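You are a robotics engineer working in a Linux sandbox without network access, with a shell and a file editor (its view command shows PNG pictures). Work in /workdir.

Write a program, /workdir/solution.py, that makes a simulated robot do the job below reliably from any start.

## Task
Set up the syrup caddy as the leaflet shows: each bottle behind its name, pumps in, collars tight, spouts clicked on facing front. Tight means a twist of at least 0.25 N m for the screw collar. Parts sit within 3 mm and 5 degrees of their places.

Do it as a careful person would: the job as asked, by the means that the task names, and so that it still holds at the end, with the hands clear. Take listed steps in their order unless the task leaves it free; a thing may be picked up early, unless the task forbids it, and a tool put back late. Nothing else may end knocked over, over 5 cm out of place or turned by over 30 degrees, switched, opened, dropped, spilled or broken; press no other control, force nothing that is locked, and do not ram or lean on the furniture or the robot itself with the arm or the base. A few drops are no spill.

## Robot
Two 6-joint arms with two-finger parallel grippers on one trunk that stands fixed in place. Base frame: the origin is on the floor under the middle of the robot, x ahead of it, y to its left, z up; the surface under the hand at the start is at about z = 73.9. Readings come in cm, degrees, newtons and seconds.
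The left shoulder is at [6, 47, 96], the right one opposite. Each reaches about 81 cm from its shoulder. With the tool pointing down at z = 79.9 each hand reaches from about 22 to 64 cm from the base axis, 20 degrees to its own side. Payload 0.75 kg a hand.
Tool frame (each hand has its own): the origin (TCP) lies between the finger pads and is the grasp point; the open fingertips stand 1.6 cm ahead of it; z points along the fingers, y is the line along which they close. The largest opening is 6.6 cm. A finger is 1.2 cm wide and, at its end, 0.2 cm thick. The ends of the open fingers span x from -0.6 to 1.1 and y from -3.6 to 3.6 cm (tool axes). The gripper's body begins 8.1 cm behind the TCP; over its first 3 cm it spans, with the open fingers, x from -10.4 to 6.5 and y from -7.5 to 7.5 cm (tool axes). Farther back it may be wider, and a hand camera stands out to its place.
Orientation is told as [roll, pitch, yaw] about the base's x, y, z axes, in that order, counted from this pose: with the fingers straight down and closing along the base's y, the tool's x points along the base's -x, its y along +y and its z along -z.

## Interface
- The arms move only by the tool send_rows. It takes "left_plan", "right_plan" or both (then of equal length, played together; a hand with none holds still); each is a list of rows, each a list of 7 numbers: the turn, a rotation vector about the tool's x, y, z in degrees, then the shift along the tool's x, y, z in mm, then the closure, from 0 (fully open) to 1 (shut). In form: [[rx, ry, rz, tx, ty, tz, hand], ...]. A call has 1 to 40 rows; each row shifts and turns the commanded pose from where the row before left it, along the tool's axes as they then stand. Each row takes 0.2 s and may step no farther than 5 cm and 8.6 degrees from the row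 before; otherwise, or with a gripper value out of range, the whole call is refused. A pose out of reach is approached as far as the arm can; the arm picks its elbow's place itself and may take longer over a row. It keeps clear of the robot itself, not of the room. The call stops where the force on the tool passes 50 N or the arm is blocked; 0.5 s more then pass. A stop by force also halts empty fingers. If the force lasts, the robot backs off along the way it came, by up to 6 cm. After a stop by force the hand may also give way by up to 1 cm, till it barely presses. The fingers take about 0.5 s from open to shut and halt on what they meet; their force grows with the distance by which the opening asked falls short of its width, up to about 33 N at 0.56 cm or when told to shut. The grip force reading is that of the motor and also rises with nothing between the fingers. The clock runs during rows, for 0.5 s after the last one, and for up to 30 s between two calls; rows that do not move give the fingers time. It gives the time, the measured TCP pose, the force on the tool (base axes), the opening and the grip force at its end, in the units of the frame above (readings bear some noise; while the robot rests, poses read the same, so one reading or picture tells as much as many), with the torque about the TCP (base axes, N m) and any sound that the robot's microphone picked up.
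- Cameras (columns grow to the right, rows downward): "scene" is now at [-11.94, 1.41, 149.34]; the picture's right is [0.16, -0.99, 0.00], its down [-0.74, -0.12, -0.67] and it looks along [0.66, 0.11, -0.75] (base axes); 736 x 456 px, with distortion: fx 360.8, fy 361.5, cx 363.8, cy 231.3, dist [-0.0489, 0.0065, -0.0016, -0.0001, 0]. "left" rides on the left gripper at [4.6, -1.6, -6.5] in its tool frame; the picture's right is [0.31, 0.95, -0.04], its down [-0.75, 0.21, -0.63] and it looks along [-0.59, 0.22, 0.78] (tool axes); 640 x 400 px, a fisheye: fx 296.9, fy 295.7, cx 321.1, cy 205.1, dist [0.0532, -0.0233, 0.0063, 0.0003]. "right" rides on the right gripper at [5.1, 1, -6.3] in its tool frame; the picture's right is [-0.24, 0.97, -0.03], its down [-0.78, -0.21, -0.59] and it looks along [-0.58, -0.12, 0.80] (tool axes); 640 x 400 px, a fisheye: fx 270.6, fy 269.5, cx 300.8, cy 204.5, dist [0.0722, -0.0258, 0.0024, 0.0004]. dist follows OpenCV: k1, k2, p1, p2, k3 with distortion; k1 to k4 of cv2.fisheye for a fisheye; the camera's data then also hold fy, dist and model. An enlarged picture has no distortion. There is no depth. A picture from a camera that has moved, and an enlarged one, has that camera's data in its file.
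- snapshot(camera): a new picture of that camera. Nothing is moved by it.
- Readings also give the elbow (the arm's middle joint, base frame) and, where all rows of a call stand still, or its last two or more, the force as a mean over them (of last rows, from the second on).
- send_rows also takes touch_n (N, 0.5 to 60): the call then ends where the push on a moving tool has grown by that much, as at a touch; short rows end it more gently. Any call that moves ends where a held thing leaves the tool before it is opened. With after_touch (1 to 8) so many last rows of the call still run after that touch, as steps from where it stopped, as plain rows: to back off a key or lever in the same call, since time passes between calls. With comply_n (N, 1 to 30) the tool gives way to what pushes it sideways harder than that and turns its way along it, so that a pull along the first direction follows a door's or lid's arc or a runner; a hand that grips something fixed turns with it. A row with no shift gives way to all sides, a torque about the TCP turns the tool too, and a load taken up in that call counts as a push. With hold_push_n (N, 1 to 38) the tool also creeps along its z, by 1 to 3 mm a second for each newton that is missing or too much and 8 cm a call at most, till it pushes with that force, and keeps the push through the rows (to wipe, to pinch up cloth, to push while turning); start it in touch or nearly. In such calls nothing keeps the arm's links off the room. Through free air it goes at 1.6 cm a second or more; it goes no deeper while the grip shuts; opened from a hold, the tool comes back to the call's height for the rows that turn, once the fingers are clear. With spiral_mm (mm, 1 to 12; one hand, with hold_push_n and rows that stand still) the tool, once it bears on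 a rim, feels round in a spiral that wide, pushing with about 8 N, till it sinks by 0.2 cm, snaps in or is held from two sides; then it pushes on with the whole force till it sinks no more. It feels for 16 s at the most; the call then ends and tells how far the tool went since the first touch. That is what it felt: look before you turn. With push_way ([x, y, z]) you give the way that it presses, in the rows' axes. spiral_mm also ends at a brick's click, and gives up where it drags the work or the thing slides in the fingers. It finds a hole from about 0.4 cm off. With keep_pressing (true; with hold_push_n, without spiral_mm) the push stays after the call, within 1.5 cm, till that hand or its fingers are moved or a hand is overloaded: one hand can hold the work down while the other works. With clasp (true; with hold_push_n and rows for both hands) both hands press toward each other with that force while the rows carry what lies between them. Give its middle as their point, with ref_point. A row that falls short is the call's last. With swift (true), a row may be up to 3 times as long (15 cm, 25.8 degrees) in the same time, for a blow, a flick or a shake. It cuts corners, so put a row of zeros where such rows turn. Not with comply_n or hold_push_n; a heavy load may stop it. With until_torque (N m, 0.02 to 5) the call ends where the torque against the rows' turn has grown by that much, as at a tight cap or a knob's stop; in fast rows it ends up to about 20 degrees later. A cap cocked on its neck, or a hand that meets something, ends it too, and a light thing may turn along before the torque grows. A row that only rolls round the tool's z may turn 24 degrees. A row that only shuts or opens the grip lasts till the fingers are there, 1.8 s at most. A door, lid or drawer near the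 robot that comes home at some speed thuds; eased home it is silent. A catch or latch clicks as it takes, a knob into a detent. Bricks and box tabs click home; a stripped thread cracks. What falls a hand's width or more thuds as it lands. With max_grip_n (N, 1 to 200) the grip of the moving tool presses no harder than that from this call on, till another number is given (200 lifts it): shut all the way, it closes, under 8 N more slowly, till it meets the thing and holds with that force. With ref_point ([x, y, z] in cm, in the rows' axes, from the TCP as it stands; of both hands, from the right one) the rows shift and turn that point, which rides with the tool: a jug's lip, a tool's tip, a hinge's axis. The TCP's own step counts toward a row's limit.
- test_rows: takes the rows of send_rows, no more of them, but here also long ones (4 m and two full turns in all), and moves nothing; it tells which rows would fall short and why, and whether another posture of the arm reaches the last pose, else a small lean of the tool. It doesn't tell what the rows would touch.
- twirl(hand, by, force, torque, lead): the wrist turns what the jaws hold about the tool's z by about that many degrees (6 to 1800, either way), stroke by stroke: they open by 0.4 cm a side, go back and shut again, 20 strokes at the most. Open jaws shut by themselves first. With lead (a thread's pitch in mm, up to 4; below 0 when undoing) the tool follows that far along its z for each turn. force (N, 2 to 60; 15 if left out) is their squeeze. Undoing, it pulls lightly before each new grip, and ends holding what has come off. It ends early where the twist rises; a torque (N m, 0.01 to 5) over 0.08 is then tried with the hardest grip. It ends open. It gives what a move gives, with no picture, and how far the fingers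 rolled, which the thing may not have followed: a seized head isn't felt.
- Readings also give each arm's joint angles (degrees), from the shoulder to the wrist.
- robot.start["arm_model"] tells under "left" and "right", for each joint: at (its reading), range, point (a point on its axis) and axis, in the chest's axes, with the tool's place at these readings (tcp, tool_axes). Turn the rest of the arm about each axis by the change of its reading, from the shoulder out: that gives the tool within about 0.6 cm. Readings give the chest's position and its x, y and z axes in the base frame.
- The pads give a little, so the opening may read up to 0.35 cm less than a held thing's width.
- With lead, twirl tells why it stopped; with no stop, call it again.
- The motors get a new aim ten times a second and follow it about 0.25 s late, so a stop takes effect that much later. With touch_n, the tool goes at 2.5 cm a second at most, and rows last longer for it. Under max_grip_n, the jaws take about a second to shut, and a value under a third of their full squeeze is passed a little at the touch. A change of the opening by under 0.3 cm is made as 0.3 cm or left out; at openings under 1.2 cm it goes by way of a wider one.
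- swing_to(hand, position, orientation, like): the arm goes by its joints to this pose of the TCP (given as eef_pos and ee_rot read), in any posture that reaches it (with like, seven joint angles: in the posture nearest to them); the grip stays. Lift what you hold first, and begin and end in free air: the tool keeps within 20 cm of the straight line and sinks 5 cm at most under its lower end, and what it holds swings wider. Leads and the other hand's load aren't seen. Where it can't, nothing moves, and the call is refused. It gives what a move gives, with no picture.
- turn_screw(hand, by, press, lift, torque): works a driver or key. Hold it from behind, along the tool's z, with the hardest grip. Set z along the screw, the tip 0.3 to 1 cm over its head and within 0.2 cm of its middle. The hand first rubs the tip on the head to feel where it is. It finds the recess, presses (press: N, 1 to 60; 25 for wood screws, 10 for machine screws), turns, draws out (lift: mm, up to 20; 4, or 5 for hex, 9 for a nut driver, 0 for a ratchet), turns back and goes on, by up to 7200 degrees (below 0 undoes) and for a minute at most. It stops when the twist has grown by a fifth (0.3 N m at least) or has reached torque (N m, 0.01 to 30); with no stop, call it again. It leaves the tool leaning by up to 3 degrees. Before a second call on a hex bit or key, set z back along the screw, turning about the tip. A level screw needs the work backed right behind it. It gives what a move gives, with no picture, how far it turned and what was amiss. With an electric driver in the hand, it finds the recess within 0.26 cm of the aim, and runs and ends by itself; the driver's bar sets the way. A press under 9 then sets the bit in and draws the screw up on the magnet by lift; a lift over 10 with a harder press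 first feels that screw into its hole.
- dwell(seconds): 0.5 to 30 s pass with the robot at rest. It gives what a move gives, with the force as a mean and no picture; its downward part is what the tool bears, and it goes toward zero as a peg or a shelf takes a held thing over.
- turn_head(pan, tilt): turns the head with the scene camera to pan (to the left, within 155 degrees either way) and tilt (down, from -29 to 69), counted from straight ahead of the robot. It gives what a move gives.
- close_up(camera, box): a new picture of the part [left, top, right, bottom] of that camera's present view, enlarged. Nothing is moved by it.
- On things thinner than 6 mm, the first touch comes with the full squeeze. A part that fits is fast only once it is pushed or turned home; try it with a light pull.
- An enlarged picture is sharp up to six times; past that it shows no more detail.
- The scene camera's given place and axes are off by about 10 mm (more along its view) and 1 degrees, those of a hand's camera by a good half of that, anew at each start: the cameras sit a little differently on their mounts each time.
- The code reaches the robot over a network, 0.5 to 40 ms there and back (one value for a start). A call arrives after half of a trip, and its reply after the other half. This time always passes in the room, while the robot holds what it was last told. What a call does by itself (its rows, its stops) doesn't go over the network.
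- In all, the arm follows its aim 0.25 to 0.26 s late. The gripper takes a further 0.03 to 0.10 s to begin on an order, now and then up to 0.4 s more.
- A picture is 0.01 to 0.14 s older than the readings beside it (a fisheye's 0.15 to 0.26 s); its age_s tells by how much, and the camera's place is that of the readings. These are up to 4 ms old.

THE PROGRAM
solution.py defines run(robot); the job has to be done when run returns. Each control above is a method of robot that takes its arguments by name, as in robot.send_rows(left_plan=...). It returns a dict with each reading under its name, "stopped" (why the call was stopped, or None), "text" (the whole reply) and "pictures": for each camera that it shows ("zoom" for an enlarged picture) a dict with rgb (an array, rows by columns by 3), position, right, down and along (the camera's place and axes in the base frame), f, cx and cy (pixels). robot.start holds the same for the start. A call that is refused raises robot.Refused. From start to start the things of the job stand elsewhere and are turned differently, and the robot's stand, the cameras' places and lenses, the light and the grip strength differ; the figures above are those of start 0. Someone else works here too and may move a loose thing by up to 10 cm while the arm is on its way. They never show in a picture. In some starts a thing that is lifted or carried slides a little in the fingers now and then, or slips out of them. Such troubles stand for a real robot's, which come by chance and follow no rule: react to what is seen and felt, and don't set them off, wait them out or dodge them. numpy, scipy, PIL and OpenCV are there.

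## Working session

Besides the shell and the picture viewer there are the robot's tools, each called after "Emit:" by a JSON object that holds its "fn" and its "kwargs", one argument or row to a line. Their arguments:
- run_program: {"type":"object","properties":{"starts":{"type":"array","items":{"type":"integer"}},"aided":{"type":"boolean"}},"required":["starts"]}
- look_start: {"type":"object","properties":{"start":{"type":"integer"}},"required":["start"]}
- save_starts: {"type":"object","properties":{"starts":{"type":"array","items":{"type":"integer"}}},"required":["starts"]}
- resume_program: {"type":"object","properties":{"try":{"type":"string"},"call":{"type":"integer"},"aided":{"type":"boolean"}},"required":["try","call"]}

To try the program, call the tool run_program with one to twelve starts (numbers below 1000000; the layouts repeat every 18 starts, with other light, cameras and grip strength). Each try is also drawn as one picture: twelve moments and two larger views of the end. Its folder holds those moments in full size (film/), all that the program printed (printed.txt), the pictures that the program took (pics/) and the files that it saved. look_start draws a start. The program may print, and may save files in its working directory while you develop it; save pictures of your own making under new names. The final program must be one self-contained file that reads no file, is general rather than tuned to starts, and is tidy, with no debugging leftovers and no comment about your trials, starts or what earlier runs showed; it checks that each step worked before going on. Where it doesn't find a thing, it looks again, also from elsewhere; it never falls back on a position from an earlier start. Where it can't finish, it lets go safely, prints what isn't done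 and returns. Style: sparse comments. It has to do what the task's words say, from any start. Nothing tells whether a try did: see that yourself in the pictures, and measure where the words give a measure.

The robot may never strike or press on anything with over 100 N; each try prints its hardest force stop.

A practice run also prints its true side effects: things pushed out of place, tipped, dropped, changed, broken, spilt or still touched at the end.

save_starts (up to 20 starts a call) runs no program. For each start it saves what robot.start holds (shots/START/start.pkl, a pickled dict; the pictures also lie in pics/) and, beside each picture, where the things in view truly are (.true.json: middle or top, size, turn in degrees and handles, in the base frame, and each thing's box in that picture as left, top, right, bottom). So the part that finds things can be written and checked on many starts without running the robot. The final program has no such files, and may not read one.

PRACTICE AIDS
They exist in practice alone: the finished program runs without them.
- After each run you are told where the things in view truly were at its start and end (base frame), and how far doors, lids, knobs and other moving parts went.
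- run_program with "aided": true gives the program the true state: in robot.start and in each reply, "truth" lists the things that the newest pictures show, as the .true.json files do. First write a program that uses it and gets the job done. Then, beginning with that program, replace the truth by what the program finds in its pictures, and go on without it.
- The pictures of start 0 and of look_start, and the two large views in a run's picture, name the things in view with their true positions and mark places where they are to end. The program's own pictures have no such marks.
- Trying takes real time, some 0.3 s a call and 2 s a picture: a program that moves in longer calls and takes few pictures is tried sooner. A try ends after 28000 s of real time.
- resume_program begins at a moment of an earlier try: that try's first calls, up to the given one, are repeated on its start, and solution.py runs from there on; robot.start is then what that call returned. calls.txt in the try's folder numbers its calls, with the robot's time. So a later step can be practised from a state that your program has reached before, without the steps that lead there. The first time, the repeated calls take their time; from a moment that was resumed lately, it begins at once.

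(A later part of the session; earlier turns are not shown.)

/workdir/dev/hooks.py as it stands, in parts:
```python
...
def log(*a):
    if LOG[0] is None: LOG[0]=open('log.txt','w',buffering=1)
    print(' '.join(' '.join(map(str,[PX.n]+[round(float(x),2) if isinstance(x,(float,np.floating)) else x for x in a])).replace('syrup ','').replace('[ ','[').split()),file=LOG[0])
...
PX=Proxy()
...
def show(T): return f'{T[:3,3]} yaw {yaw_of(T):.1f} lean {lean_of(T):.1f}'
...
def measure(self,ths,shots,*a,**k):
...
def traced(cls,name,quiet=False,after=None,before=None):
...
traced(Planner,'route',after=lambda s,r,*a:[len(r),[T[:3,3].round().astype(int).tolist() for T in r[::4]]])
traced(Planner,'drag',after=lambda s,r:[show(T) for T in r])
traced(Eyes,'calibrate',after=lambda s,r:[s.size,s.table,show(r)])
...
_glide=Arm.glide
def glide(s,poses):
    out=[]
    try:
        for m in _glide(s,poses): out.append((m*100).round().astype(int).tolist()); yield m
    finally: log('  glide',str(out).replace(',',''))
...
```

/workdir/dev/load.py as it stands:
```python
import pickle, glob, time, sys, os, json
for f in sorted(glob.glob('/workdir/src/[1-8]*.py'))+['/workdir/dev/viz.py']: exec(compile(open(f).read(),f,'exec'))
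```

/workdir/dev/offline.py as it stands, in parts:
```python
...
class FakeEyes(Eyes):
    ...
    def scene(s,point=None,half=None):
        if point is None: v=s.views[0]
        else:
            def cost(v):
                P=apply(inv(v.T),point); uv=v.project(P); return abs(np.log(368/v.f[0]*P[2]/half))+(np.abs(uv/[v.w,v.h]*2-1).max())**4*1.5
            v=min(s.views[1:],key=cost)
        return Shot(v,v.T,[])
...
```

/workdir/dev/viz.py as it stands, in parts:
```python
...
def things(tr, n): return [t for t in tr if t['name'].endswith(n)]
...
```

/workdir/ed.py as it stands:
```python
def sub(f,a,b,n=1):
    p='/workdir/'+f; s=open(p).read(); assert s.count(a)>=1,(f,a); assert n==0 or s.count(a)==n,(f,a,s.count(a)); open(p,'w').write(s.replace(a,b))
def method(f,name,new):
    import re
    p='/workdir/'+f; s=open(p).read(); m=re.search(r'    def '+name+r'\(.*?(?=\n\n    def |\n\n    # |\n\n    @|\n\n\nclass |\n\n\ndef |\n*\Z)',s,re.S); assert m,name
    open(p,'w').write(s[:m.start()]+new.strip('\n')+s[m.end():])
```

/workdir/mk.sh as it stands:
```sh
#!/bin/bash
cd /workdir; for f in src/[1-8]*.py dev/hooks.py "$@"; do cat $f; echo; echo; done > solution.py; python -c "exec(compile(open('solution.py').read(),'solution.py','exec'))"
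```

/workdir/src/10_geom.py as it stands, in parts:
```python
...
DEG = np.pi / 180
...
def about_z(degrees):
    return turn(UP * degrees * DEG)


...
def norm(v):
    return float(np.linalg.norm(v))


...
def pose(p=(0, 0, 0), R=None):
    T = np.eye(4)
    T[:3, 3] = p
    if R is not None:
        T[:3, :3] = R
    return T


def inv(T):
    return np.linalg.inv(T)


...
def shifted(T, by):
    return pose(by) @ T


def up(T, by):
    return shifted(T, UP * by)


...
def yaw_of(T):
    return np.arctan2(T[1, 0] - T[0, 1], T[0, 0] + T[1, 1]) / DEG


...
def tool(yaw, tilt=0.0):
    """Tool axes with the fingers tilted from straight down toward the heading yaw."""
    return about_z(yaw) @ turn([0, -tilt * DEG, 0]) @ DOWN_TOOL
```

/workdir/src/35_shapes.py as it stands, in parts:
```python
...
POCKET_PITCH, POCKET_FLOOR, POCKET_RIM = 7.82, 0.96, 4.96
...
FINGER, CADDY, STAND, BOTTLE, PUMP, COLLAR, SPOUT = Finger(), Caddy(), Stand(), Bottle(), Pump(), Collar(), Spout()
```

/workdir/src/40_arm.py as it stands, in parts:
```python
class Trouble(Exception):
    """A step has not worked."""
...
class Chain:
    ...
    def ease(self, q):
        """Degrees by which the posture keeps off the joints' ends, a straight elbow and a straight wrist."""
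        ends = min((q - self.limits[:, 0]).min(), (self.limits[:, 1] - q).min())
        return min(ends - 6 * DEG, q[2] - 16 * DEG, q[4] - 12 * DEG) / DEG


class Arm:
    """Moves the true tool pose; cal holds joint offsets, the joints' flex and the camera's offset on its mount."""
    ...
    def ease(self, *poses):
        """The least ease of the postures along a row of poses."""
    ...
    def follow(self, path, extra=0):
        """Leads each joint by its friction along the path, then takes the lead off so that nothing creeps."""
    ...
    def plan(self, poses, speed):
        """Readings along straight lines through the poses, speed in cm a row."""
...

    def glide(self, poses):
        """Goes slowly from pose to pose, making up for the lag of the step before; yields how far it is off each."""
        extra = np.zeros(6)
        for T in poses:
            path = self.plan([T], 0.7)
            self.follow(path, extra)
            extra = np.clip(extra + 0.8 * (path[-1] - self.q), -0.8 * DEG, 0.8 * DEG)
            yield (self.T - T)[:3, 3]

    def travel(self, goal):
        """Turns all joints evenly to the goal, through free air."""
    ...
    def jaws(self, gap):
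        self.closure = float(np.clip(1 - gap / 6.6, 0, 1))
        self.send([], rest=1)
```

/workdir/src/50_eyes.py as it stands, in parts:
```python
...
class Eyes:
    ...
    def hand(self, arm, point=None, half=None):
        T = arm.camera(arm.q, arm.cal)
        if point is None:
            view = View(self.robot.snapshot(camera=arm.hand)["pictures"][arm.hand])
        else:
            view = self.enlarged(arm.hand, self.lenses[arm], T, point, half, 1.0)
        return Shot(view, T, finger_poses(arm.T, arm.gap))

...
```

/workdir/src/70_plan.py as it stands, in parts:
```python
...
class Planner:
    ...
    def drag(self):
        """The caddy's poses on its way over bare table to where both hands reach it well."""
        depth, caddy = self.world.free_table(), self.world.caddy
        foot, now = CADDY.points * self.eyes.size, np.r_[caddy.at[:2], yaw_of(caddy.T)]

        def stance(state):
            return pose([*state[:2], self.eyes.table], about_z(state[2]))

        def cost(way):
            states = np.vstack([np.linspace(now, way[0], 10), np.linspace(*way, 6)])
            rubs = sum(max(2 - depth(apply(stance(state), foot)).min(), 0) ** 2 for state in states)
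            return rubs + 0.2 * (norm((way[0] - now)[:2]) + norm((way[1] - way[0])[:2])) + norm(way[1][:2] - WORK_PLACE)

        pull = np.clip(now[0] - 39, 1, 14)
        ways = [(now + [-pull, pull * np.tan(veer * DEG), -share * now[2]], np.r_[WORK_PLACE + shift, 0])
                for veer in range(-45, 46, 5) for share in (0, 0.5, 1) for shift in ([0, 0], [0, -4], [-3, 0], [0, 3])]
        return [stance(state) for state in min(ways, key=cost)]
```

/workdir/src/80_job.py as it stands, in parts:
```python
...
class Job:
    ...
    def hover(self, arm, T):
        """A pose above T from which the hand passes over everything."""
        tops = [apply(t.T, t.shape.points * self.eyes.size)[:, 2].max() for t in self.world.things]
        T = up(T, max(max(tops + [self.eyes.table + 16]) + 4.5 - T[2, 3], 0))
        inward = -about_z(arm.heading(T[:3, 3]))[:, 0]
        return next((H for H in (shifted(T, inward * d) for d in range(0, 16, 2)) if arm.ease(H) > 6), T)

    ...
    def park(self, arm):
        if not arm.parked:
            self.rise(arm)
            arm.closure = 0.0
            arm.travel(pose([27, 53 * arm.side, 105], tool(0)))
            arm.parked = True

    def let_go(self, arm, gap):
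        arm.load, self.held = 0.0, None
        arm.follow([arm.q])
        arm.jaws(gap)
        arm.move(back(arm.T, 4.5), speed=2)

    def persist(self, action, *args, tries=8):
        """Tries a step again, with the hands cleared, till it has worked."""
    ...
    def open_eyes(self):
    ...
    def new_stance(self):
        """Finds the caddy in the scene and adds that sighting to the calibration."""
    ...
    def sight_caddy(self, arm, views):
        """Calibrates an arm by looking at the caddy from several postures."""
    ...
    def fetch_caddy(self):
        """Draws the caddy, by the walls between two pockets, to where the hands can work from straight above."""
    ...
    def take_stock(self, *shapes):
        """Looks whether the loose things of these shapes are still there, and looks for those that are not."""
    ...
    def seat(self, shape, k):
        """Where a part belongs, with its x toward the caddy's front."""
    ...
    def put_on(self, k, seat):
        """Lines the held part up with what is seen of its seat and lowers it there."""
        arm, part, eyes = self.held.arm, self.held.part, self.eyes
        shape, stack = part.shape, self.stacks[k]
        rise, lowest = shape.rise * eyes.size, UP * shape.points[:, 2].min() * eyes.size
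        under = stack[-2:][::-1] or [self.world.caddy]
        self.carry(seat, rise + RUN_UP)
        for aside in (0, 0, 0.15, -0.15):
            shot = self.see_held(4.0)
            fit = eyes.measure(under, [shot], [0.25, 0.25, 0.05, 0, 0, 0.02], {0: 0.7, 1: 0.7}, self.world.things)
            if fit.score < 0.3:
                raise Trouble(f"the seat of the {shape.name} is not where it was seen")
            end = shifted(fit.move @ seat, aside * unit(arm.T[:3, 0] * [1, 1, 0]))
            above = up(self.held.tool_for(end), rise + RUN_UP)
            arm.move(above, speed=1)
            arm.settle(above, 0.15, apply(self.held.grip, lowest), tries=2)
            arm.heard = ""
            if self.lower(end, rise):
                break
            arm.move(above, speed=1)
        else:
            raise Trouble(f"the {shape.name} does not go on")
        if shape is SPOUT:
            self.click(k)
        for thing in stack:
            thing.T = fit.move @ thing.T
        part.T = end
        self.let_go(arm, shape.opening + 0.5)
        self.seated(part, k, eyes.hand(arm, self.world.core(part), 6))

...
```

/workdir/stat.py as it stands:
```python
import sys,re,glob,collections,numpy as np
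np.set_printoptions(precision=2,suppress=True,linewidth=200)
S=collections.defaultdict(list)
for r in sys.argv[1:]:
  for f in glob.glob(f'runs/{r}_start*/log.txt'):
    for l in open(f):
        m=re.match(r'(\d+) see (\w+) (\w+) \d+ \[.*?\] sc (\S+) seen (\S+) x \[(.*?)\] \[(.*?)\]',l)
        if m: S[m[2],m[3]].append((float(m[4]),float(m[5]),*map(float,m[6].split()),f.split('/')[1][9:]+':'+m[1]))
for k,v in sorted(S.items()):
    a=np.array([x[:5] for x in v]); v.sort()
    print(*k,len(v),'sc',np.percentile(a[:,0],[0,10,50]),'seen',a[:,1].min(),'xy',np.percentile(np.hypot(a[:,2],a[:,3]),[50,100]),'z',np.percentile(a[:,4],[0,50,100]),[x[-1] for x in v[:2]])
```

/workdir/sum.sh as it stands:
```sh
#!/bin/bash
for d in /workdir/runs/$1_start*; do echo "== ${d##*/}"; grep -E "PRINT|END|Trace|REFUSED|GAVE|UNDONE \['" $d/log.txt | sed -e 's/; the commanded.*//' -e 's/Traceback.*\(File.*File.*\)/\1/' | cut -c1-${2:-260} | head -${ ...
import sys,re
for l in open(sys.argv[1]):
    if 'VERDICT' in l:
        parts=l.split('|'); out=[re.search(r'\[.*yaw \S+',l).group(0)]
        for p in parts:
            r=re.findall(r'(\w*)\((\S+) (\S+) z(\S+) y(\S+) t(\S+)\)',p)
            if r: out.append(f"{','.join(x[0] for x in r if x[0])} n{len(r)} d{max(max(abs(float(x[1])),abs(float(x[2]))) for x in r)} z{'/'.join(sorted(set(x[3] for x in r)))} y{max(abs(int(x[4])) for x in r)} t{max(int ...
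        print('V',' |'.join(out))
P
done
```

```bash
cd /workdir && ./sum.sh 020; python stat.py 020
```

```text
== 020_start10
43 PRINT fetch_caddy: the caddy is not where it was seen
172 PRINT add_part: the seat of the bottle is not where it was seen
741 END real 1495.94 cpu 77.94
V [31.3 -6.9 73.6] yaw -1.0 |palm,melo,rose n3 d0.1 z1.09 y2 t0 | n2 d0.0 z12.69 y0 t0 | n3 d0.1 z11.46 y0 t0 | n3 d0.1 z15.01 y1 t0
== 020_start11
759 END real 1639.29 cpu 63.28
V [30. -5.7 74.5] yaw -1.0 |palm,melo,rose n3 d0.1 z1.03 y2 t0 | n3 d0.1 z12.58 y0 t0 | n3 d0.1 z11.40 y0 t0 | n3 d0.1 z15.04 y1 t0
== 020_start12
586 PRINT add_part: the fingers missed the spout
698 END real 1485.98 cpu 67.34
V [31.4 -6.6 74.7] yaw 0.0 |rose,melo,palm n3 d0.1 z1.05 y1 t0 | n3 d0.1 z12.61 y0 t0 | n3 d0.1 z11.47 y0 t0 | n3 d0.1 z15.05 y1 t0
== 020_start13
622 PRINT add_part: the spout is not where it was seen
695 END real 1407.06 cpu 62.5
V [29.6 -6.6 74.8] yaw 0.0 |melo,palm,rose n3 d0.0 z1.00 y2 t0 | n3 d0.1 z12.58 y0 t0 | n3 d0.0 z11.35 y0 t0 | n3 d0.1 z14.96 y0 t0
== 020_start14
714 END real 1493.26 cpu 66.82
V [31.1 -6.8 74.4] yaw 0.0 |rose,melo,palm n3 d0.1 z1.01 y2 t0 | n3 d0.1 z12.63 y0 t0 | n3 d0.1 z11.39 y0 t0 | n3 d0.1 z15.02 y1 t0
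== 020_start15
48 PRINT fetch_caddy: the right arm was stopped: out of reach
98 PRINT fetch_caddy: the caddy has not come to its place
132 PRINT fetch_caddy: the caddy has not come to its place
166 PRINT fetch_caddy: the caddy has not come to its place
166 GAVE UP the caddy has not come to its place
166 UNDONE ['3 bottles not in the caddy', '3 pumps not in', '3 collars not tight', '3 spouts not clicked on facing front']
167 END real 286.68 cpu 36.63
V [32.4 -8.1 74.7] yaw -10.0 |palm,rose,melo n3 d18.7 z0.76 y5 t0 | n3 d37.2 z11.26 y0 t0 | n3 d31.7 z0.76/0.86 y0 t0 | n3 d22.4 z0.76 y161 t0
== 020_start16
681 END real 1397.38 cpu 62.97
V [29.6 -6.5 74.3] yaw 2.0 |rose,melo,palm n3 d0.1 z1.00 y2 t0 | n3 d0.1 z12.55 y0 t0 | n3 d0.1 z11.35 y0 t0 | n3 d0.1 z15.04 y1 t0
== 020_start17
48 PRINT fetch_caddy: the right arm was stopped: out of reach
700 END real 1455.53 cpu 73.0
V [31.7 -7. 73.7] yaw -2.0 |melo,palm,rose n3 d0.1 z1.03 y2 t0 | n3 d0.1 z12.67 y0 t0 | n3 d0.1 z11.43 y0 t0 | n3 d0.1 z15.14 y1 t0
== 020_start9
517 PRINT add_part: the fingers missed the collar
725 END real 1521.42 cpu 71.76
V [30.7 -6.7 73.2] yaw 0.0 |palm,melo,rose n3 d0.1 z0.93 y2 t0 | n3 d0.1 z12.49 y0 t0 | n3 d0.1 z11.31 y0 t0 | n3 d0.1 z14.95 y1 t0
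caddy_shift caddy 130 sc [0.57 0.61 0.7 ] seen 0.59 xy [0.02 0.48] z [0. 0. 0.] ['13:293', '16:320']
face_front spout 24 sc [0.63 0.64 0.69] seen 1.0 xy [0.04 0.14] z [-0.23  0.01  0.16] ['12:695', '12:692']
fetch_caddy caddy 14 sc [0.11 0.67 0.72] seen 0.46 xy [0.07 1.61] z [-0.06  0.03  0.11] ['10:43', '15:43']
new_stance caddy 28 sc [0.02 0.67 0.77] seen 1.0 xy [0.04 7.2 ] z [-0.13 -0.    3.74] ['15:55', '17:55']
put_on bottle 24 sc [0.74 0.75 0.79] seen 0.57 xy [0.08 0.21] z [-0.02 -0.01  0.01] ['10:338', '9:290']
put_on caddy 26 sc [0.   0.51 0.62] seen 0.0 xy [0.09 0.25] z [-0.05  0.    0.05] ['10:172', '13:140']
put_on collar 24 sc [0.37 0.42 0.53] seen 0.27 xy [0.11 0.48] z [-0.02  0.01  0.02] ['11:733', '11:668']
put_on pump 25 sc [0.36 0.38 0.45] seen 0.47 xy [0.13 0.31] z [0.   0.03 0.07] ['13:521', '13:435']
seated bottle 24 sc [0.52 0.6  0.67] seen 0.75 xy [0.1  0.21] z [-0.2  -0.07  0.01] ['12:190', '9:238']
seated collar 24 sc [0.46 0.57 0.66] seen 0.61 xy [0.07 0.22] z [-0.11  0.08  0.15] ['12:434', '13:534']
seated pump 24 sc [0.51 0.54 0.57] seen 0.65 xy [0.12 0.3 ] z [0.05 0.17 0.25] ['9:306', '9:271']
seated spout 24 sc [0.47 0.62 0.68] seen 0.9 xy [0.08 0.23] z [-0.17 -0.01  0.14] ['13:683', '12:686']
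see_collar collar 48 sc [0.44 0.51 0.58] seen 0.64 xy [0.09 0.43] z [-0.38 -0.08  0.14] ['16:406', '16:575']
see_held bottle 56 sc [0.47 0.52 0.61] seen 0.68 xy [0.03 0.26] z [-0.24 -0.01  0.49] ['12:173', '12:173']
see_held collar 49 sc [0.61 0.67 0.73] seen 0.85 xy [0.02 0.18] z [-0.01  0.05  0.4 ] ['11:451', '12:419']
see_held pump 94 sc [0.24 0.29 0.41] seen 0.57 xy [0.15 1.15] z [-0.51  0.17  0.95] ['13:273', '10:338']
see_held spout 53 sc [0.47 0.52 0.64] seen 0.51 xy [0.03 0.26] z [-0.25  0.    0.1 ] ['12:610', '12:610']
sight_caddy caddy 138 sc [0.47 0.6  0.72] seen 0.42 xy [0.1  3.29] z [-0.94 -0.01  1.1 ] ['14:86', '13:74']
take bottle 25 sc [0.64 0.65 0.71] seen 0.74 xy [0.19 0.55] z [-0.4   0.1   0.32] ['11:164', '13:131']
take collar 25 sc [0.66 0.67 0.73] seen 0.83 xy [0.12 0.49] z [-0.29 -0.05  0.1 ] ['13:332', '12:411']
take pump 24 sc [0.66 0.66 0.69] seen 0.81 xy [0.25 0.67] z [-0.32 -0.08  0.19] ['13:299', '12:231']
take spout 26 sc [0.06 0.65 0.72] seen 0.95 xy [0.08 0.66] z [-0.27  0.07  0.42] ['13:622', '12:600']
```

```bash
cd /workdir && grep -E "FETCH|drag|PRINT|calibrate|fetch_caddy|jaws" runs/020_start15/log.txt | cut -c1-200 | head -40
```

```text
7 jaws 4.6 4.6 0.0s
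9 jaws 4.6 4.6 0.0s
10 FETCH_CADDY
13 calibrate 1.05 74.16 [57.46 -6.45 74.16] yaw -4.1 lean 0.0 0.0s
28 calibrate 1.04 74.51 [56.86 -4.72 74.51] yaw -3.4 lean 0.0 0.1s
31 calibrate 1.05 74.56 [56.9 -4.72 74.56] yaw -3.0 lean 0.0 0.1s
34 calibrate 1.04 74.64 [56.86 -4.7 74.64] yaw -3.0 lean 0.0 0.2s
39 drag [42.86 -4.7 74.64] yaw -3.0 lean 0.0 [31. -7. 74.64] yaw 0.0 lean 0.0 0.2s
43 see fetch_caddy caddy 1 [43] sc 0.67 seen 0.49 x [-0.01 -0.01 -0.05] [0. 0.4 0.1] [56.84 -4.71 74.59] yaw -2.9 lean 0.4 | true [56.7 -4.7 74.7] yaw -3 tilt 0 0.1s
45 jaws 0 2.72 0.0s
48 PRINT fetch_caddy: the right arm was stopped: out of reach
50 jaws 1.6 1.6 0.0s
54 FETCH_CADDY
58 calibrate 1.04 74.63 [35.96 -9.08 74.63] yaw -16.4 lean 0.0 0.3s
72 calibrate 1.04 74.79 [35.76 -9.04 74.79] yaw -16.6 lean 0.0 0.4s
75 calibrate 1.05 74.79 [35.83 -9.03 74.79] yaw -16.5 lean 0.0 0.3s
78 calibrate 1.05 74.74 [35.84 -9.07 74.74] yaw -16.5 lean 0.0 0.4s
83 drag [34.84 -8.6 74.74] yaw -16.5 lean 0.0 [31. -7. 74.74] yaw 0.0 lean 0.0 0.1s
87 see fetch_caddy caddy 1 [87] sc 0.68 seen 0.46 x [-0.09 0.01 0.01] [0. 0.5 0.3] [35.73 -9.06 74.74] yaw -16.2 lean 0.5 | true [35.8 -9.2 74.7] yaw -16 tilt 0 0.1s
89 jaws 0 2.72 0.0s
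93 jaws 5.3 5.32 0.0s
98 calibrate 1.05 74.73 [32.44 -7.99 74.73] yaw -10.6 lean 0.0 0.4s
98 PRINT fetch_caddy: the caddy has not come to its place
98 FETCH_CADDY
99 calibrate 1.05 74.72 [32.44 -7.99 74.72] yaw -10.6 lean 0.0 0.5s
106 calibrate 1.05 74.7 [32.43 -7.98 74.7 ] yaw -10.6 lean 0.0 0.6s
109 calibrate 1.05 74.7 [32.43 -8. 74.7 ] yaw -10.6 lean 0.0 0.5s
112 calibrate 1.05 74.72 [32.43 -8.01 74.72] yaw -10.6 lean 0.0 0.5s
117 drag [31.43 -7.31 74.72] yaw -10.6 lean 0.0 [31. -7. 74.72] yaw 0.0 lean 0.0 0.2s
121 see fetch_caddy caddy 1 [121] sc 0.68 seen 0.49 x [-0.07 0.05 0.02] [0. 0.5 0.2] [32.34 -7.95 74.74] yaw -10.4 lean 0.5 | true [32.4 -8.1 74.7] yaw -10 tilt 0 0.1s
123 jaws 0 2.72 0.0s
127 jaws 5.3 5.32 0.0s
132 calibrate 1.05 74.72 [32.44 -8.03 74.72] yaw -10.6 lean 0.0 0.9s
132 PRINT fetch_caddy: the caddy has not come to its place
132 FETCH_CADDY
133 calibrate 1.05 74.72 [32.43 -8.03 74.72] yaw -10.6 lean 0.0 0.7s
140 calibrate 1.05 74.71 [32.44 -8.03 74.71] yaw -10.6 lean 0.0 0.8s
143 calibrate 1.05 74.71 [32.44 -8.03 74.71] yaw -10.6 lean 0.0 1.2s
146 calibrate 1.05 74.72 [32.44 -8.03 74.72] yaw -10.6 lean 0.0 1.0s
151 drag [31.44 -7.33 74.72] yaw -10.6 lean 0.0 [31. -7. 74.72] yaw 0.0 lean 0.0 0.2s
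```

```bash
cd /workdir && ex(){ awk -v a=$2 -v b=$3 '$1>=a && $1<=b' runs/$1/log.txt | cut -c1-${4:-260}; echo; }; ex 020_start15 44 58 400; ex 020_start17 44 58 400; ex 020_start10 34 50; ex 020_start10 168 174; ex 020_start12 578 602; ex 020_start13 615 635;  ex 020_start9 508 532
```

```text
45 jaws 0 2.72 0.0s
47 send_rows {'right hand out of reach, approached as far as the arm can': "row 8 (row 8: the arm would meet the robot's body; short by 1.0 cm and 2.0 degrees)"}
48 swing_to {'stopped': 'stopped (right hand): the held thing left the tool; the commanded pose is now the measured one', 'stopped (right hand)': 'the held thing left the tool; the commanded pose is now the measured one'}
48 PRINT fetch_caddy: the right arm was stopped: out of reach
50 jaws 1.6 1.6 0.0s
54 FETCH_CADDY
55 see new_stance caddy 1 [55] sc 0.02 seen 1.00 x [-0.01 -2.59 1.11] [0.4 -0. 3.7] [56.85 -7.27 75.75] yaw 0.7 lean 0.4 | true [35.8 -9.2 74.7] yaw -16 tilt 0 0.3s
57 confirm caddy True [35.94 -9.06 74.68] yaw -16.5 lean 0.3 | true [35.8 -9.2 74.7] yaw -16 tilt 0 57 0.2s
57 scan caddy 1 of 1 rests 1 pic 56 1.6s
58 see new_stance caddy 1 [58] sc 0.76 seen 1.00 x [-0. 0. -0.] [0. 0. 0.] [35.93 -9.06 74.68] yaw -16.5 lean 0.2 | true [35.8 -9.2 74.7] yaw -16 tilt 0 0.3s
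58 calibrate 1.04 74.63 [35.96 -9.08 74.63] yaw -16.4 lean 0.0 0.3s

45 jaws 0 2.51 0.0s
47 send_rows {'right hand out of reach, approached as far as the arm can': "row 7 (row 7: the arm would meet the robot's body; short by 0.3 cm and 1.0 degrees)"}
48 PRINT fetch_caddy: the right arm was stopped: out of reach
50 jaws 4.13 4.13 0.0s
54 FETCH_CADDY
55 see new_stance caddy 1 [55] sc 0.04 seen 1.00 x [1.76 -6.98 3.74] [-0.4 0.5 2.6] [57.43 -14.17 77.52] yaw 21.9 lean 0.6 | true [33. -7.2 73.7] yaw -3 tilt 0 0.2s
57 confirm caddy True [32.85 -7.74 73.87] yaw -3.5 lean 0.1 | true [33. -7.2 73.7] yaw -3 tilt 0 57 0.2s
57 scan caddy 1 of 1 rests 1 pic 56 1.5s
58 see new_stance caddy 1 [58] sc 0.77 seen 1.00 x [-0. -0.01 -0.01] [-0. 0. 0.] [32.85 -7.75 73.86] yaw -3.5 lean 0.1 | true [33. -7.2 73.7] yaw -3 tilt 0 0.2s
58 calibrate 0.97 73.79 [32.91 -7.75 73.79] yaw -3.5 lean 0.0 0.2s

34 see sight_caddy caddy 1 [34] sc 0.76 seen 0.76 x [0.04 0.07 0.02] [-0.1 0.1 0.1] [50.23 -5.54 73.95] yaw 25.7 lean 0.2 | true [50.3 -5. 73.6] yaw 26 tilt 0 0.2s
34 calibrate 1.01 73.86 [50.28 -5.51 73.86] yaw 25.6 lean 0.0 0.2s
38 see caddy_shift caddy 1 [38] sc 0.78 seen 1.00 x [-0.01 0.04 0. ] [0. 0. -0.] [50.27 -5.47 73.86] yaw 25.5 lean 0.0 | true [50.3 -5. 73.6] yaw 26 tilt 0 0.2s
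39 drag [39. -6.49 73.86] yaw 25.6 lean 0.0 [31. -7. 73.86] yaw 0.0 lean 0.0 0.1s
43 see fetch_caddy caddy 1 [43] sc 0.11 seen 0.75 x [1.04 1.23 0.06] [0.1 -0. 0.4] [51.33 -4.27 73.92] yaw 26.0 lean 0.1 | true [43.3 -2.8 73.7] yaw 26 tilt 0 0.1s
43 PRINT fetch_caddy: the caddy is not where it was seen
46 FETCH_CADDY
47 see new_stance caddy 1 [47] sc 0.52 seen 1.00 x [-3.57 -4.88 -0.08] [-0.1 -0.2 0. ] [46.72 -10.4 73.78] yaw 25.6 lean 0.3 | true [43.3 -2.8 73.7] yaw 26 tilt 0 0.3s
49 confirm caddy True [43.3 -3.26 73.8 ] yaw 25.6 lean 0.2 | true [43.3 -2.8 73.7] yaw 26 tilt 0 49 0.2s
49 scan caddy 1 of 1 rests 1 pic 48 1.5s
50 see new_stance caddy 1 [50] sc 0.79 seen 1.00 x [0.01 -0. -0.02] [0. 0. 0.] [43.31 -3.26 73.78] yaw 25.6 lean 0.2 | true [43.3 -2.8 73.7] yaw 26 tilt 0 0.2s
50 calibrate 1.01 73.85 [43.23 -3.26 73.85] yaw 25.7 lean 0.0 0.2s

168 jaws 0 2.49 0.0s
170 see see_held bottle 1 [170] sc 0.62 seen 0.68 x [0.04 0. -0.01] [0. 0.2 0.3] [50.42 15.88 77.11] yaw 77.6 lean 0.2 | true [51.1 15.7 77.2] yaw -103 tilt 0 0.2s
170 PUT_ON 0
170 route 18 [[50, 16, 91], [46, 10, 93], [41, 2, 93], [36, -6, 93], [31, -14, 93]] 0.1s
172 see see_held bottle 1 [172] sc 0.59 seen 0.70 x [0.19 -0.01 0.26] [1.8 -0.3 2.6] [30.34 -14.73 80.03] yaw -3.5 lean 0.4 | true [31. -14.8 80.1] yaw 176 tilt 0 0.1s
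172 see put_on caddy 1 [172] sc 0.00 seen 0.00 x [0. 0. 0.] [0. 0. 0.] [30.71 -6.78 73.65] yaw -0.4 lean 0.0 | true [31.3 -6.9 73.7] yaw -1 tilt 0 0.0s
172 PRINT add_part: the seat of the bottle is not where it was seen
173 SET_DOWN
173 route 18 [[32, -12, 97], [37, -4, 97], [42, 4, 97], [48, 12, 97], [50, 16, 92]] 0.0s

580 see take spout 1 [580] sc 0.70 seen 1.00 x [0.36 0.24 0.07] [-0. -0.2 -0.9] [50.89 -25.14 75.69] yaw -16.9 lean 1.5 | true [52.5 -19.89 75.5 ] yaw 65 tilt 0 0.1s
584 glide [[10 3 12] [2 6 -10] [-21 -19 -28]]
585 settle [0.07 0.01 -0.04] 0.0s
586 jaws 0 0.0 0.0s
586 PRINT add_part: the fingers missed the spout
588 jaws 1.6 1.6 0.0s
592 ADD_PART spout 1 t 1160.1
593 see caddy_shift caddy 4 [593] sc 0.61 seen 0.60 x [0. -0. 0.] [0. 0. 0.] [30.93 -6.39 74.92] yaw 0.9 lean 0.0 | true [31.4 -6.6 74.7] yaw 0 tilt 0 0.3s
594 refresh 4 lost [('spout', array([50.89, -25.14, 75.69]))] 0.2s
596 confirm spout True [57.68 -22.37 75.63] yaw -1.5 lean 1.0 | true [58.08 -22.85 75.5 ] yaw -2 tilt 0 596 0.7s
596 scan spout 1 of 1 rests 1 pic 595 0.9s
596 choose 0.78 right slant 12.0 pick 10.79 place 12.0 [30.82 1.07 89.13] yaw -179.1 lean 0.0 0.1s
596 TAKE
600 see take spout 1 [600] sc 0.61 seen 0.97 x [-0.04 0.04 0.08] [0. -0.2 0.4] [50.79 -31. 75.66] yaw 0.9 lean 1.1 | true [51.08 -31.4 75.5 ] yaw 0 tilt 0 0.1s

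617 see caddy_shift caddy 4 [617] sc 0.65 seen 0.60 x [-0.03 -0.01 0. ] [0. 0. -0.1] [30.29 -6.43 74.77] yaw 0.7 lean 0.0 | true [29.6 -6.6 74.8] yaw 0 tilt 0 0.3s
618 refresh 3 lost [] 0.2s
618 choose 0.88 right slant 0.0 pick 1.14 place 0.0 [30.23 -6.41 89.67] yaw -179.1 lean 0.0 0.0s
618 TAKE
622 see take spout 1 [622] sc 0.06 seen 1.00 x [-0.24 0.61 -0.01] [0. -0.1 0.6] [50.48 -24.31 75.43] yaw 5.4 lean 1.1 | true [50.26 -30.74 75.6 ] yaw 34 tilt 0 0.1s
622 PRINT add_part: the spout is not where it was seen
625 ADD_PART spout 2 t 1118.7
626 see caddy_shift caddy 4 [626] sc 0.65 seen 0.60 x [-0.03 -0.01 0. ] [0. 0. -0.1] [30.3 -6.43 74.77] yaw 0.8 lean 0.0 | true [29.6 -6.6 74.8] yaw 0 tilt 0 0.3s
627 refresh 2 lost [] 0.1s
629 confirm spout True [58.14 -25.7 75.46] yaw 4.4 lean 1.0 | true [57.2 -26.3 75.6] yaw 4 tilt 0 629 0.7s
629 scan spout 1 of 1 rests 1 pic 628 1.0s
629 choose 0.84 right slant 0.0 pick 1.55 place 0.0 [30.23 -6.41 89.67] yaw -179.1 lean 0.0 0.1s
629 TAKE
633 see take spout 1 [633] sc 0.72 seen 1.00 x [-0.15 0.14 0.21] [-0.1 -0.2 -0.3] [51.1 -30.1 75.67] yaw 34.8 lean 1.4 | true [50.26 -30.74 75.6 ] yaw 34 tilt 0 0.1s

508 refresh 5 lost [] 0.2s
508 choose 0.68 right slant 25.0 pick 24.82 place 25.0 [30.95 -15.31 86.2 ] yaw 59.6 lean 0.0 0.4s
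508 TAKE
512 see take collar 1 [512] sc 0.75 seen 1.00 x [0.07 -0.08 -0.11] [-0.1 -0.1 -0. ] [53.75 -36.59 74.17] yaw 0.0 lean 0.3 | true [53.9 -37.4 74. ] yaw 148 tilt 0 0.1s
516 glide [[5 1 7] [-3 5 -4] [9 7 5]]
516 settle [0.09 0.07 0.05] 0.0s
517 jaws 0 0.0 0.0s
517 PRINT add_part: the fingers missed the collar
519 jaws 1.6 1.6 0.0s
523 ADD_PART collar 3 t 952.1
524 see caddy_shift caddy 4 [524] sc 0.62 seen 0.62 x [0.01 -0.02 0. ] [0. 0. -0.] [31.11 -6.93 73.31] yaw -0.5 lean 0.0 | true [30.7 -6.7 73.2] yaw 0 tilt 0 0.3s
525 refresh 5 lost [('collar', array([53.75, -36.59, 74.17]))] 0.2s
527 confirm collar True [55.61 -42.45 74.29] yaw -0.0 lean 0.4 | true [55.5 -42.4 74. ] yaw 147 tilt 0 527 0.7s
527 scan collar 1 of 1 rests 1 pic 526 0.8s
527 choose 0.67 right slant 25.0 pick 25.31 place 25.0 [30.95 -15.31 86.2 ] yaw 19.6 lean 0.0 0.3s
527 TAKE
531 see take collar 1 [531] sc 0.74 seen 1.00 x [0.12 -0.19 -0.09] [-0.1 0.1 0. ] [55.73 -42.64 74.2 ] yaw 0.0 lean 0.2 | true [55.5 -42.4 74. ] yaw 147 tilt 0 0.1s
```

View /workdir/runs/020_start15/film.png

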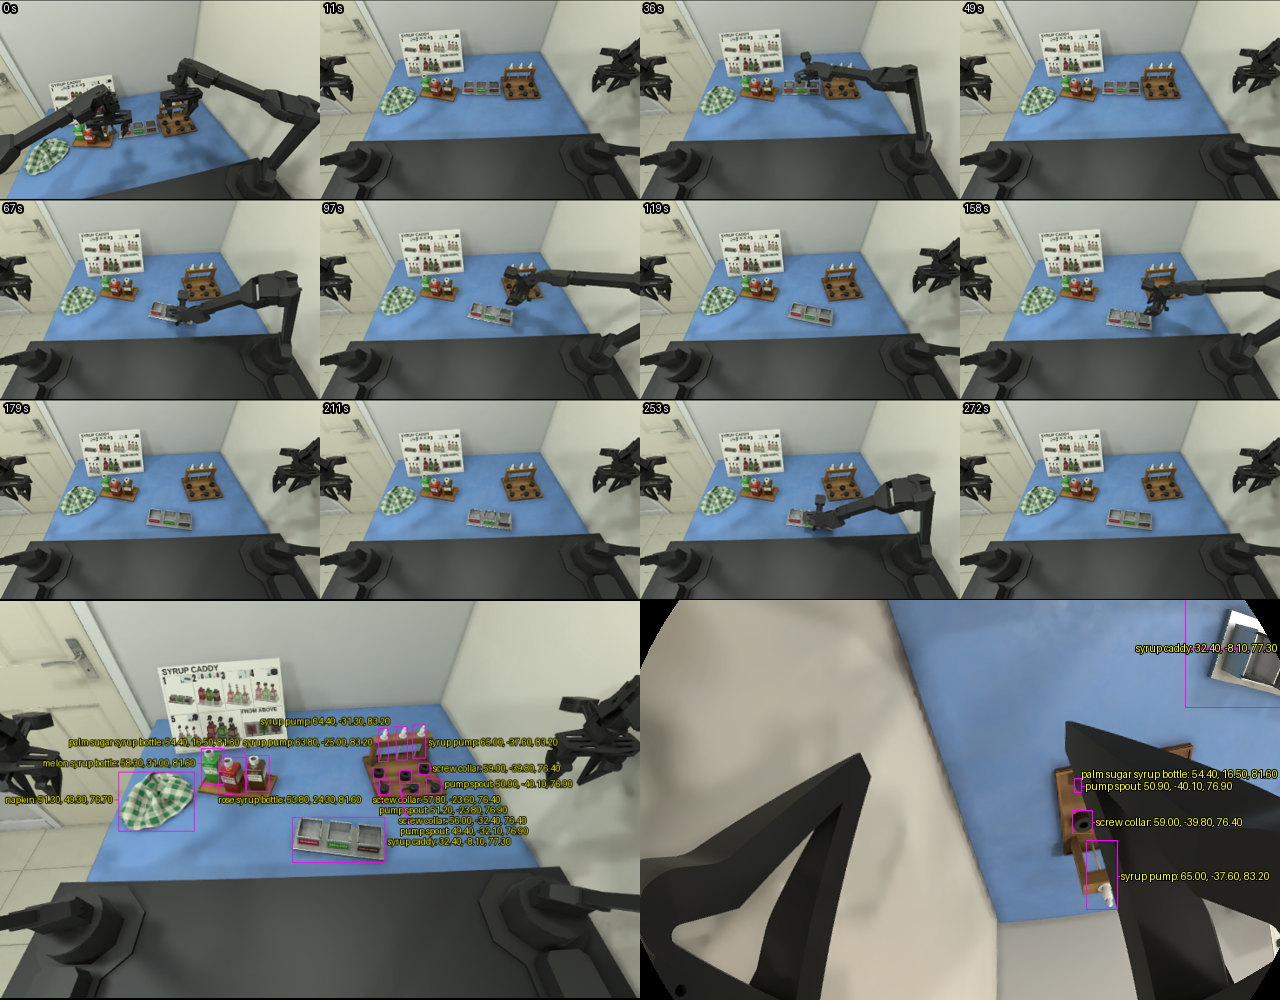

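```bash
cd /workdir && cat > dev/main6.py <<'E'
_move=Arm.move
def move(s,*poses,speed=3.8):
    if s.closure==1 and len(poses)==2:
        job=JOB[0]
        def st(tag):
            job.eyes.scene(); c=things(PX.truth,'caddy')[0]
            log(tag,show(s.T),'F',s.force,'M',s.moment,'gap',s.gap,'caddy',c['centre'],c['yaw']+90,c['tilt'],c['foot_top_z'])
        st('start'); T0=s.T
        path=s.plan(poses,speed)
        for i in range(0,len(path),4):
            s.follow(path[i:i+4]); st('drag')
        T0=s.T
        for h in (0.3,0.6,1,1.5,2,0): _move(s,up(T0,h),speed=1); st(f'up{h}')
    else: _move(s,*poses,speed=speed)
Arm.move=move
JOB=[]
def main(robot):
    job=Job(robot); JOB.append(job); job.open_eyes(); job.fetch_caddy()
E
./mk.sh dev/main6.py
```

```text
(no output)
```

Emit:
{"fn": "run_program", "kwargs": {
  "starts": [15],
  "aided": true
}}

```text
start 15: the program ran to its end; ended at 83 s after 74 calls; force stops 0; side effects: syrups caddy is still touched; picture: runs/021_start15/film.png
truly, at the start (base frame, cm): syrup caddy middle [56.7, -4.7, 77.3], turned -93.0 degrees; rose syrup bottle middle [53.8, 24.3, 81.6], turned -105.0 degrees; syrup pump middle [64.7, -24.6, 83.2], turned 168.0 degrees; melon syrup bottle middle [58.3, 31.0, 81.6], turned 171.0 degrees; syrup pump middle [64.8, -30.9, 83.2], turned 30.0 degrees; palm sugar syrup bottle middle [54.4, 16.5, 81.6], turned 173.0 degrees; syrup pump middle [64.9, -37.2, 83.2], turned 143.0 degrees; screw collar middle [58.4, -23.2, 76.4], turned -65.0 degrees; pump spout middle [51.8, -23.1, 76.9], turned 96.0 degrees; screw collar middle [56.2, -31.8, 76.4], turned 4.0 degrees; pump spout middle [49.7, -31.2, 76.9], turned -170.0 degrees; screw collar middle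 [58.9, -39.2, 76.4], turned -104.0 degrees; pump spout middle [50.9, -39.3, 76.9], turned 106.0 degrees
truly, at the end (base frame, cm): syrup caddy middle [35.9, -9.7, 77.3], turned -102.0 degrees; rose syrup bottle middle [53.8, 24.3, 81.6], turned -105.0 degrees; syrup pump middle [63.9, -25.0, 83.2], turned 171.0 degrees; melon syrup bottle middle [58.3, 31.0, 81.6], turned 171.0 degrees; syrup pump middle [64.5, -31.3, 83.2], turned 34.0 degrees; palm sugar syrup bottle middle [54.4, 16.5, 81.6], turned 173.0 degrees; syrup pump middle [65.0, -37.6, 83.2], turned 147.0 degrees; screw collar middle [57.9, -23.6, 76.4], turned -63.0 degrees; pump spout middle [51.3, -23.8, 76.9], turned 98.0 degrees; screw collar middle [56.0, -32.4, 76.4], turned 7.0 degrees; pump spout middle [49.4, -32.0, 76.9], turned -168.0 degrees; screw collar middle [59.0, -39.7, 76.4], turned -102.0 degrees; pump spout middle [50.9, -40.0, 76.9], turned 108.0 degrees; pump stand middle [57.5, -32.1, 80.6], turned -84.0 degrees; napkin middle [51.3, 49.3, 76.7], its own corners [[51.6, 47.5, 74.8], [55.9, 40.3, 75.8], [53.6, 38.6, 74.8], [40.3, 57.3, 74.8]], 31% lying open; bottle board middle [55.6, 23.9, 75.3], turned -104.0 degrees
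```

```bash
cd /workdir && awk '$1>=43' runs/021_start15/log.txt | cut -c1-230
```

```text
43 see fetch_caddy caddy 1 [43] sc 0.66 seen 0.49 x [-0.01 0.08 -0.05] [0.1 0.3 0.2] [56.84 -4.63 74.57] yaw -2.9 lean 0.4 | true [56.7 -4.7 74.7] yaw -3 tilt 0 0.1s
45 jaws 0 2.72 0.0s
46 start [55.53 -8.72 79.58] yaw -3.2 lean 145.3 F [0. -0.4 -0.3] M [0.06 0.11 0.05] gap 2.72 caddy [56.7, -4.7, 77.3] -3.0 0 [74.7, 80.0]
48 drag [53.61 -9.58 79.71] yaw -2.6 lean 144.5 F [8.5 4.5 -3.8] M [-0.12 -0.14 -0.22] gap 2.72 caddy [55.1, -5.7, 77.3] -4.0 0 [74.7, 80.0]
50 drag [50.6 -10.49 79.89] yaw -3.9 lean 144.2 F [13.6 5.5 -3. ] M [-0.25 0.3 -0.54] gap 2.72 caddy [52.3, -6.7, 77.3] -7.0 0 [74.7, 80.0]
52 drag [46.9 -11.1 80.14] yaw -4.4 lean 144.2 F [12.6 1.1 -2. ] M [0.08 -0.01 -0.33] gap 2.72 caddy [48.9, -7.4, 77.3] -8.0 0 [74.7, 80.0]
54 drag [42.77 -11.51 80.41] yaw -2.6 lean 143.9 F [12.4 -0.4 2.1] M [0.19 0.11 -0.44] gap 2.76 caddy [45.2, -8.0, 77.3] -10.0 0 [74.7, 80.0]
56 drag [38.29 -12.05 80.65] yaw -0.4 lean 143.8 F [13.9 2.6 1. ] M [0.22 0.01 -0.65] gap 2.76 caddy [41.0, -8.6, 77.3] -11.0 0 [74.7, 80.0]
58 drag [33.92 -12.57 80.9 ] yaw 1.1 lean 143.7 F [12.9 -0.2 1.6] M [0.28 -0.06 -0.39] gap 2.8 caddy [36.9, -9.3, 77.3] -14.0 0 [74.7, 80.0]
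60 drag [33.22 -12.58 80.93] yaw 1.4 lean 143.7 F [14.2 2.3 1.6] M [0.14 -0.1 -0.63] gap 2.8 caddy [36.2, -9.3, 77.3] -13.0 0 [74.7, 80.0]
62 up0.3 [33.23 -12.63 80.9 ] yaw 1.8 lean 143.7 F [2.3 5.5 -6.6] M [0.07 0.02 -0.19] gap 2.8 caddy [36.2, -9.3, 77.3] -13.0 0 [74.7, 80.0]
64 up0.6 [33.2 -12.69 80.92] yaw 1.6 lean 144.2 F [ 4.2 6.1 -12.7] M [0.17 0.04 -0.15] gap 2.8 caddy [36.2, -9.3, 77.3] -13.0 0 [74.7, 80.0]
66 up1 [33.12 -12.8 80.93] yaw 0.7 lean 144.4 F [ 3.2 6.6 -11.9] M [0.26 -0.02 -0.17] gap 2.76 caddy [36.1, -9.4, 77.3] -13.0 0 [74.7, 80.0]
68 up1.5 [33.02 -12.94 80.99] yaw -1.4 lean 144.8 F [ 3.9 6.8 -18.1] M [0.07 0.05 -0.13] gap 2.76 caddy [36.0, -9.6, 77.3] -13.0 0 [74.7, 80.0]
70 up2 [32.86 -13.24 81.04] yaw -3.5 lean 145.1 F [ 3.9 8. -20.3] M [0. 0.03 -0.17] gap 2.72 caddy [35.7, -9.9, 77.3] -12.0 0 [74.7, 80.0]
72 up0 [33.07 -13.05 80.97] yaw -0.4 lean 143.9 F [-9.4 -7.2 9.6] M [-0.22 0.13 -0.42] gap 2.72 caddy [35.9, -9.7, 77.3] -12.0 0 [74.7, 80.0]
73 send_rows {'right hand out of reach, approached as far as the arm can': "row 8 (row 8: the arm would meet the robot's body; short by 0.6 cm and 1.0 degrees)"}
74 Traceback (most recent call last): File "solution.py", line 2052, in run try: main(PX) ~~~~^^^^ File "solution.py", line 2075, in main job=Job(robot); JOB.append(job); job.open_eyes(); job.fetch_caddy() ~~~~~~~~~~~~~~~^^ File "
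74 END real 108.79 cpu 9.81
```

```bash
cd /workdir && grep -h "see put_on caddy" runs/020_start*/log.txt | awk '{printf "%s:%s/%s ", $1,$8,$10}'; python dev/ov.py 020_start10 3 0.7 172r 170r
```

```text
172:0.00/0.00 206:0.84/0.00 239:0.61/0.48 271:0.72/0.23 140:0.68/0.00 173:0.73/0.26 207:0.69/0.45 142:0.75/0.40 175:0.61/0.04 209:0.72/0.51 140:0.48/0.22 176:0.50/0.42 210:0.58/0.61 141:0.51/0.23 175:0.56/0.43 210:0.62/0.10 140:0.60/0.71 172:0.58/0.31 204:0.61/0.51 183:0.70/0.41 216:0.67/0.02 248:0.51/0.45 140:0.73/0.64 153:0.74/0.65 187:0.62/0.35 222:0.64/0.02 
```

View /workdir/pics/a.png

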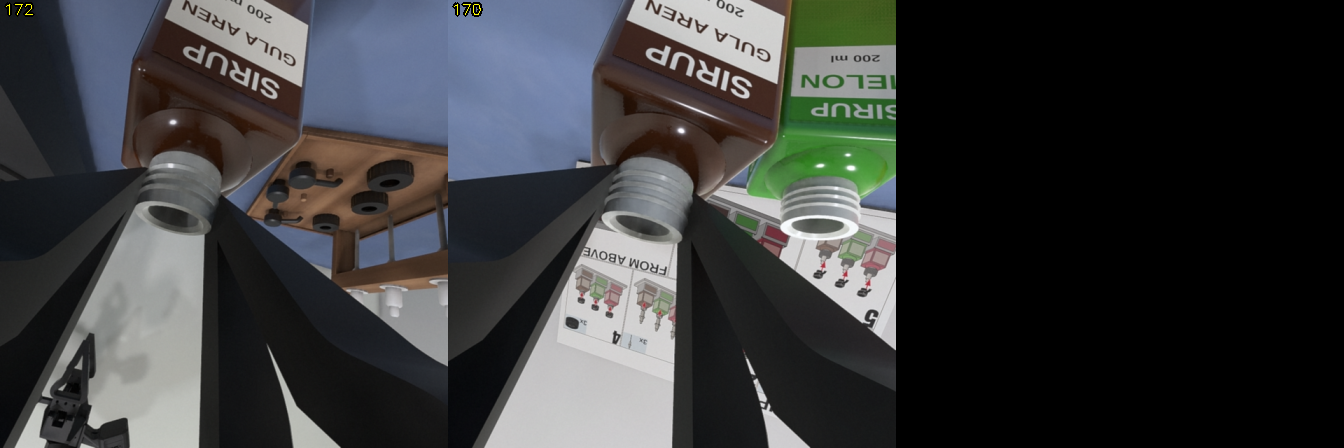

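```bash
cd /workdir && cat > t.py <<'E'
from ed import *
J='src/80_job.py'; A='src/40_arm.py'; P='src/70_plan.py'
sub(J,'''            if fit.score < 0.3:
                raise Trouble(f"the seat of the {shape.name} is not where it was seen")
            end = shifted(fit.move @ seat, aside''','''            if fit.seen < 0.12:
                fit.move = np.eye(4)
            elif fit.score < 0.27:
                raise Trouble(f"the seat of the {shape.name} is not where it was seen")
            end = shifted(fit.move @ seat, aside''')
method(J,'fetch_caddy','''
    def caddy_in_reach(self):
        T = self.world.caddy.T
        far = [norm((self.seat(BOTTLE, k)[:3, 3] - arm.chain.shoulder)[:2]) for k, arm in ((0, self.left), (2, self.right))]
        return far[0] < 69 and far[1] < 55.7 and abs(yaw_of(T)) < 20 and T[0, 3] > 25

    def fetch_caddy(self):
        """Draws the caddy, by the walls between two pockets, to where the hands can work from straight above."""
        eyes, arm = self.eyes, self.right

        def hold(tilt):
            rim = np.array([-2.5, -POCKET_PITCH / 2, POCKET_RIM]) * eyes.size
            return pose(rim, tool(0, tilt)) @ pose([-1.5, 0, 1.4])

        self.new_stance()
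        self.take_stock(STAND, PUMP, BOTTLE)
        self.sight_caddy(arm, [(10, 30, 3), (-25, 35, 0), (-40, 40, 0)])
        caddy, way = self.world.caddy, self.planner.drag()
        tilt = next((t for t in range(12, 45, 4) if arm.ease(caddy.T @ hold(t), up(caddy.T @ hold(t), 6)) > 8), 45)
        arm.closure = 0.25
        arm.travel(self.hover(arm, caddy.T @ hold(tilt)))
        arm.move(up(caddy.T @ hold(tilt), 6))
        fit = eyes.measure([caddy], [eyes.hand(arm)], [1, 1, 0.3, 0.01, 0.01, 0.05], {0: 1.5, 1: 1.5})
        if fit.score < 0.45:
            raise Trouble("the caddy is not where it was seen")
        if any(norm(miss) > 0.7 for miss in arm.glide(up(fit.T @ hold(tilt), z) for z in (3, 1.5, 0))):
            raise Trouble("something is in the way of the fingers at the caddy")
        arm.jaws(0)
        if not 1.8 < arm.gap / eyes.size < 3.4:
            raise Trouble("the fingers missed the caddy")
        tilts = np.interp(np.linspace(0, 1, len(way)), [0.3, 0.8], [tilt, 12])
        for t, miss in zip(tilts, arm.glide([T @ hold(t) for T, t in zip(way, tilts)], most=5)):
            now = arm.T @ inv(hold(t))
            caddy.T = pose([*now[:2, 3], eyes.table], about_z(yaw_of(now)))
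            if norm(miss) > 2.5:
                break
        self.let_go(arm, 5.0)
        self.park(arm)
        self.new_stance()
        if not self.caddy_in_reach():
            raise Trouble("the caddy has not come within reach")
''')
sub(A,"def glide(self, poses):","def glide(self, poses, most=0.8):")
sub(A,"-0.8 * DEG, 0.8 * DEG)\n            yield","-most * DEG, most * DEG)\n            yield")
sub(P,"        return [stance(state) for state in min(ways, key=cost)]","""        corners = np.array([now, *min(ways, key=cost)])
        marks = np.r_[0, np.cumsum(np.linalg.norm(np.diff(corners, axis=0) * [1, 1, 0.2], axis=1))]
        stops = np.r_[0.5, 1, np.arange(1.5, marks[-1] + 5, 2.5)]
        return [stance(state) for state in np.transpose([np.interp(stops, marks, values) for values in corners.T])]""")
H='dev/hooks.py'
sub(H,"def glide(s,poses):","def glide(s,poses,**k):"); sub(H,"_glide(s,poses):","_glide(s,poses,**k):")
sub(H,"traced(Planner,'drag',after=lambda s,r:[show(T) for T in r])","traced(Planner,'drag',after=lambda s,r:[show(T) for T in (r[len(r)//2],r[-1])])")
E
python t.py; cat > dev/main6.py <<'E'
def main(robot):
    job=Job(robot); job.open_eyes(); job.eyes.scene(); a={t['name']:t for t in PX.truth if 'yaw' in t}
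    job.persist(job.fetch_caddy,tries=3); job.eyes.scene()
    log('PRINT caddy',[(t['name'],t['centre'],t['yaw']+90) for t in PX.truth if 'caddy' in t['name']],[(t['name'],np.subtract(t['centre'],a[t['name']]['centre']),t['yaw']-a[t['name']]['yaw']) for t in PX.truth if t['name'] in ('pump stand','bottle board') and t['name'] in a])
E
./mk.sh dev/main6.py
```

```text
(no output)
```

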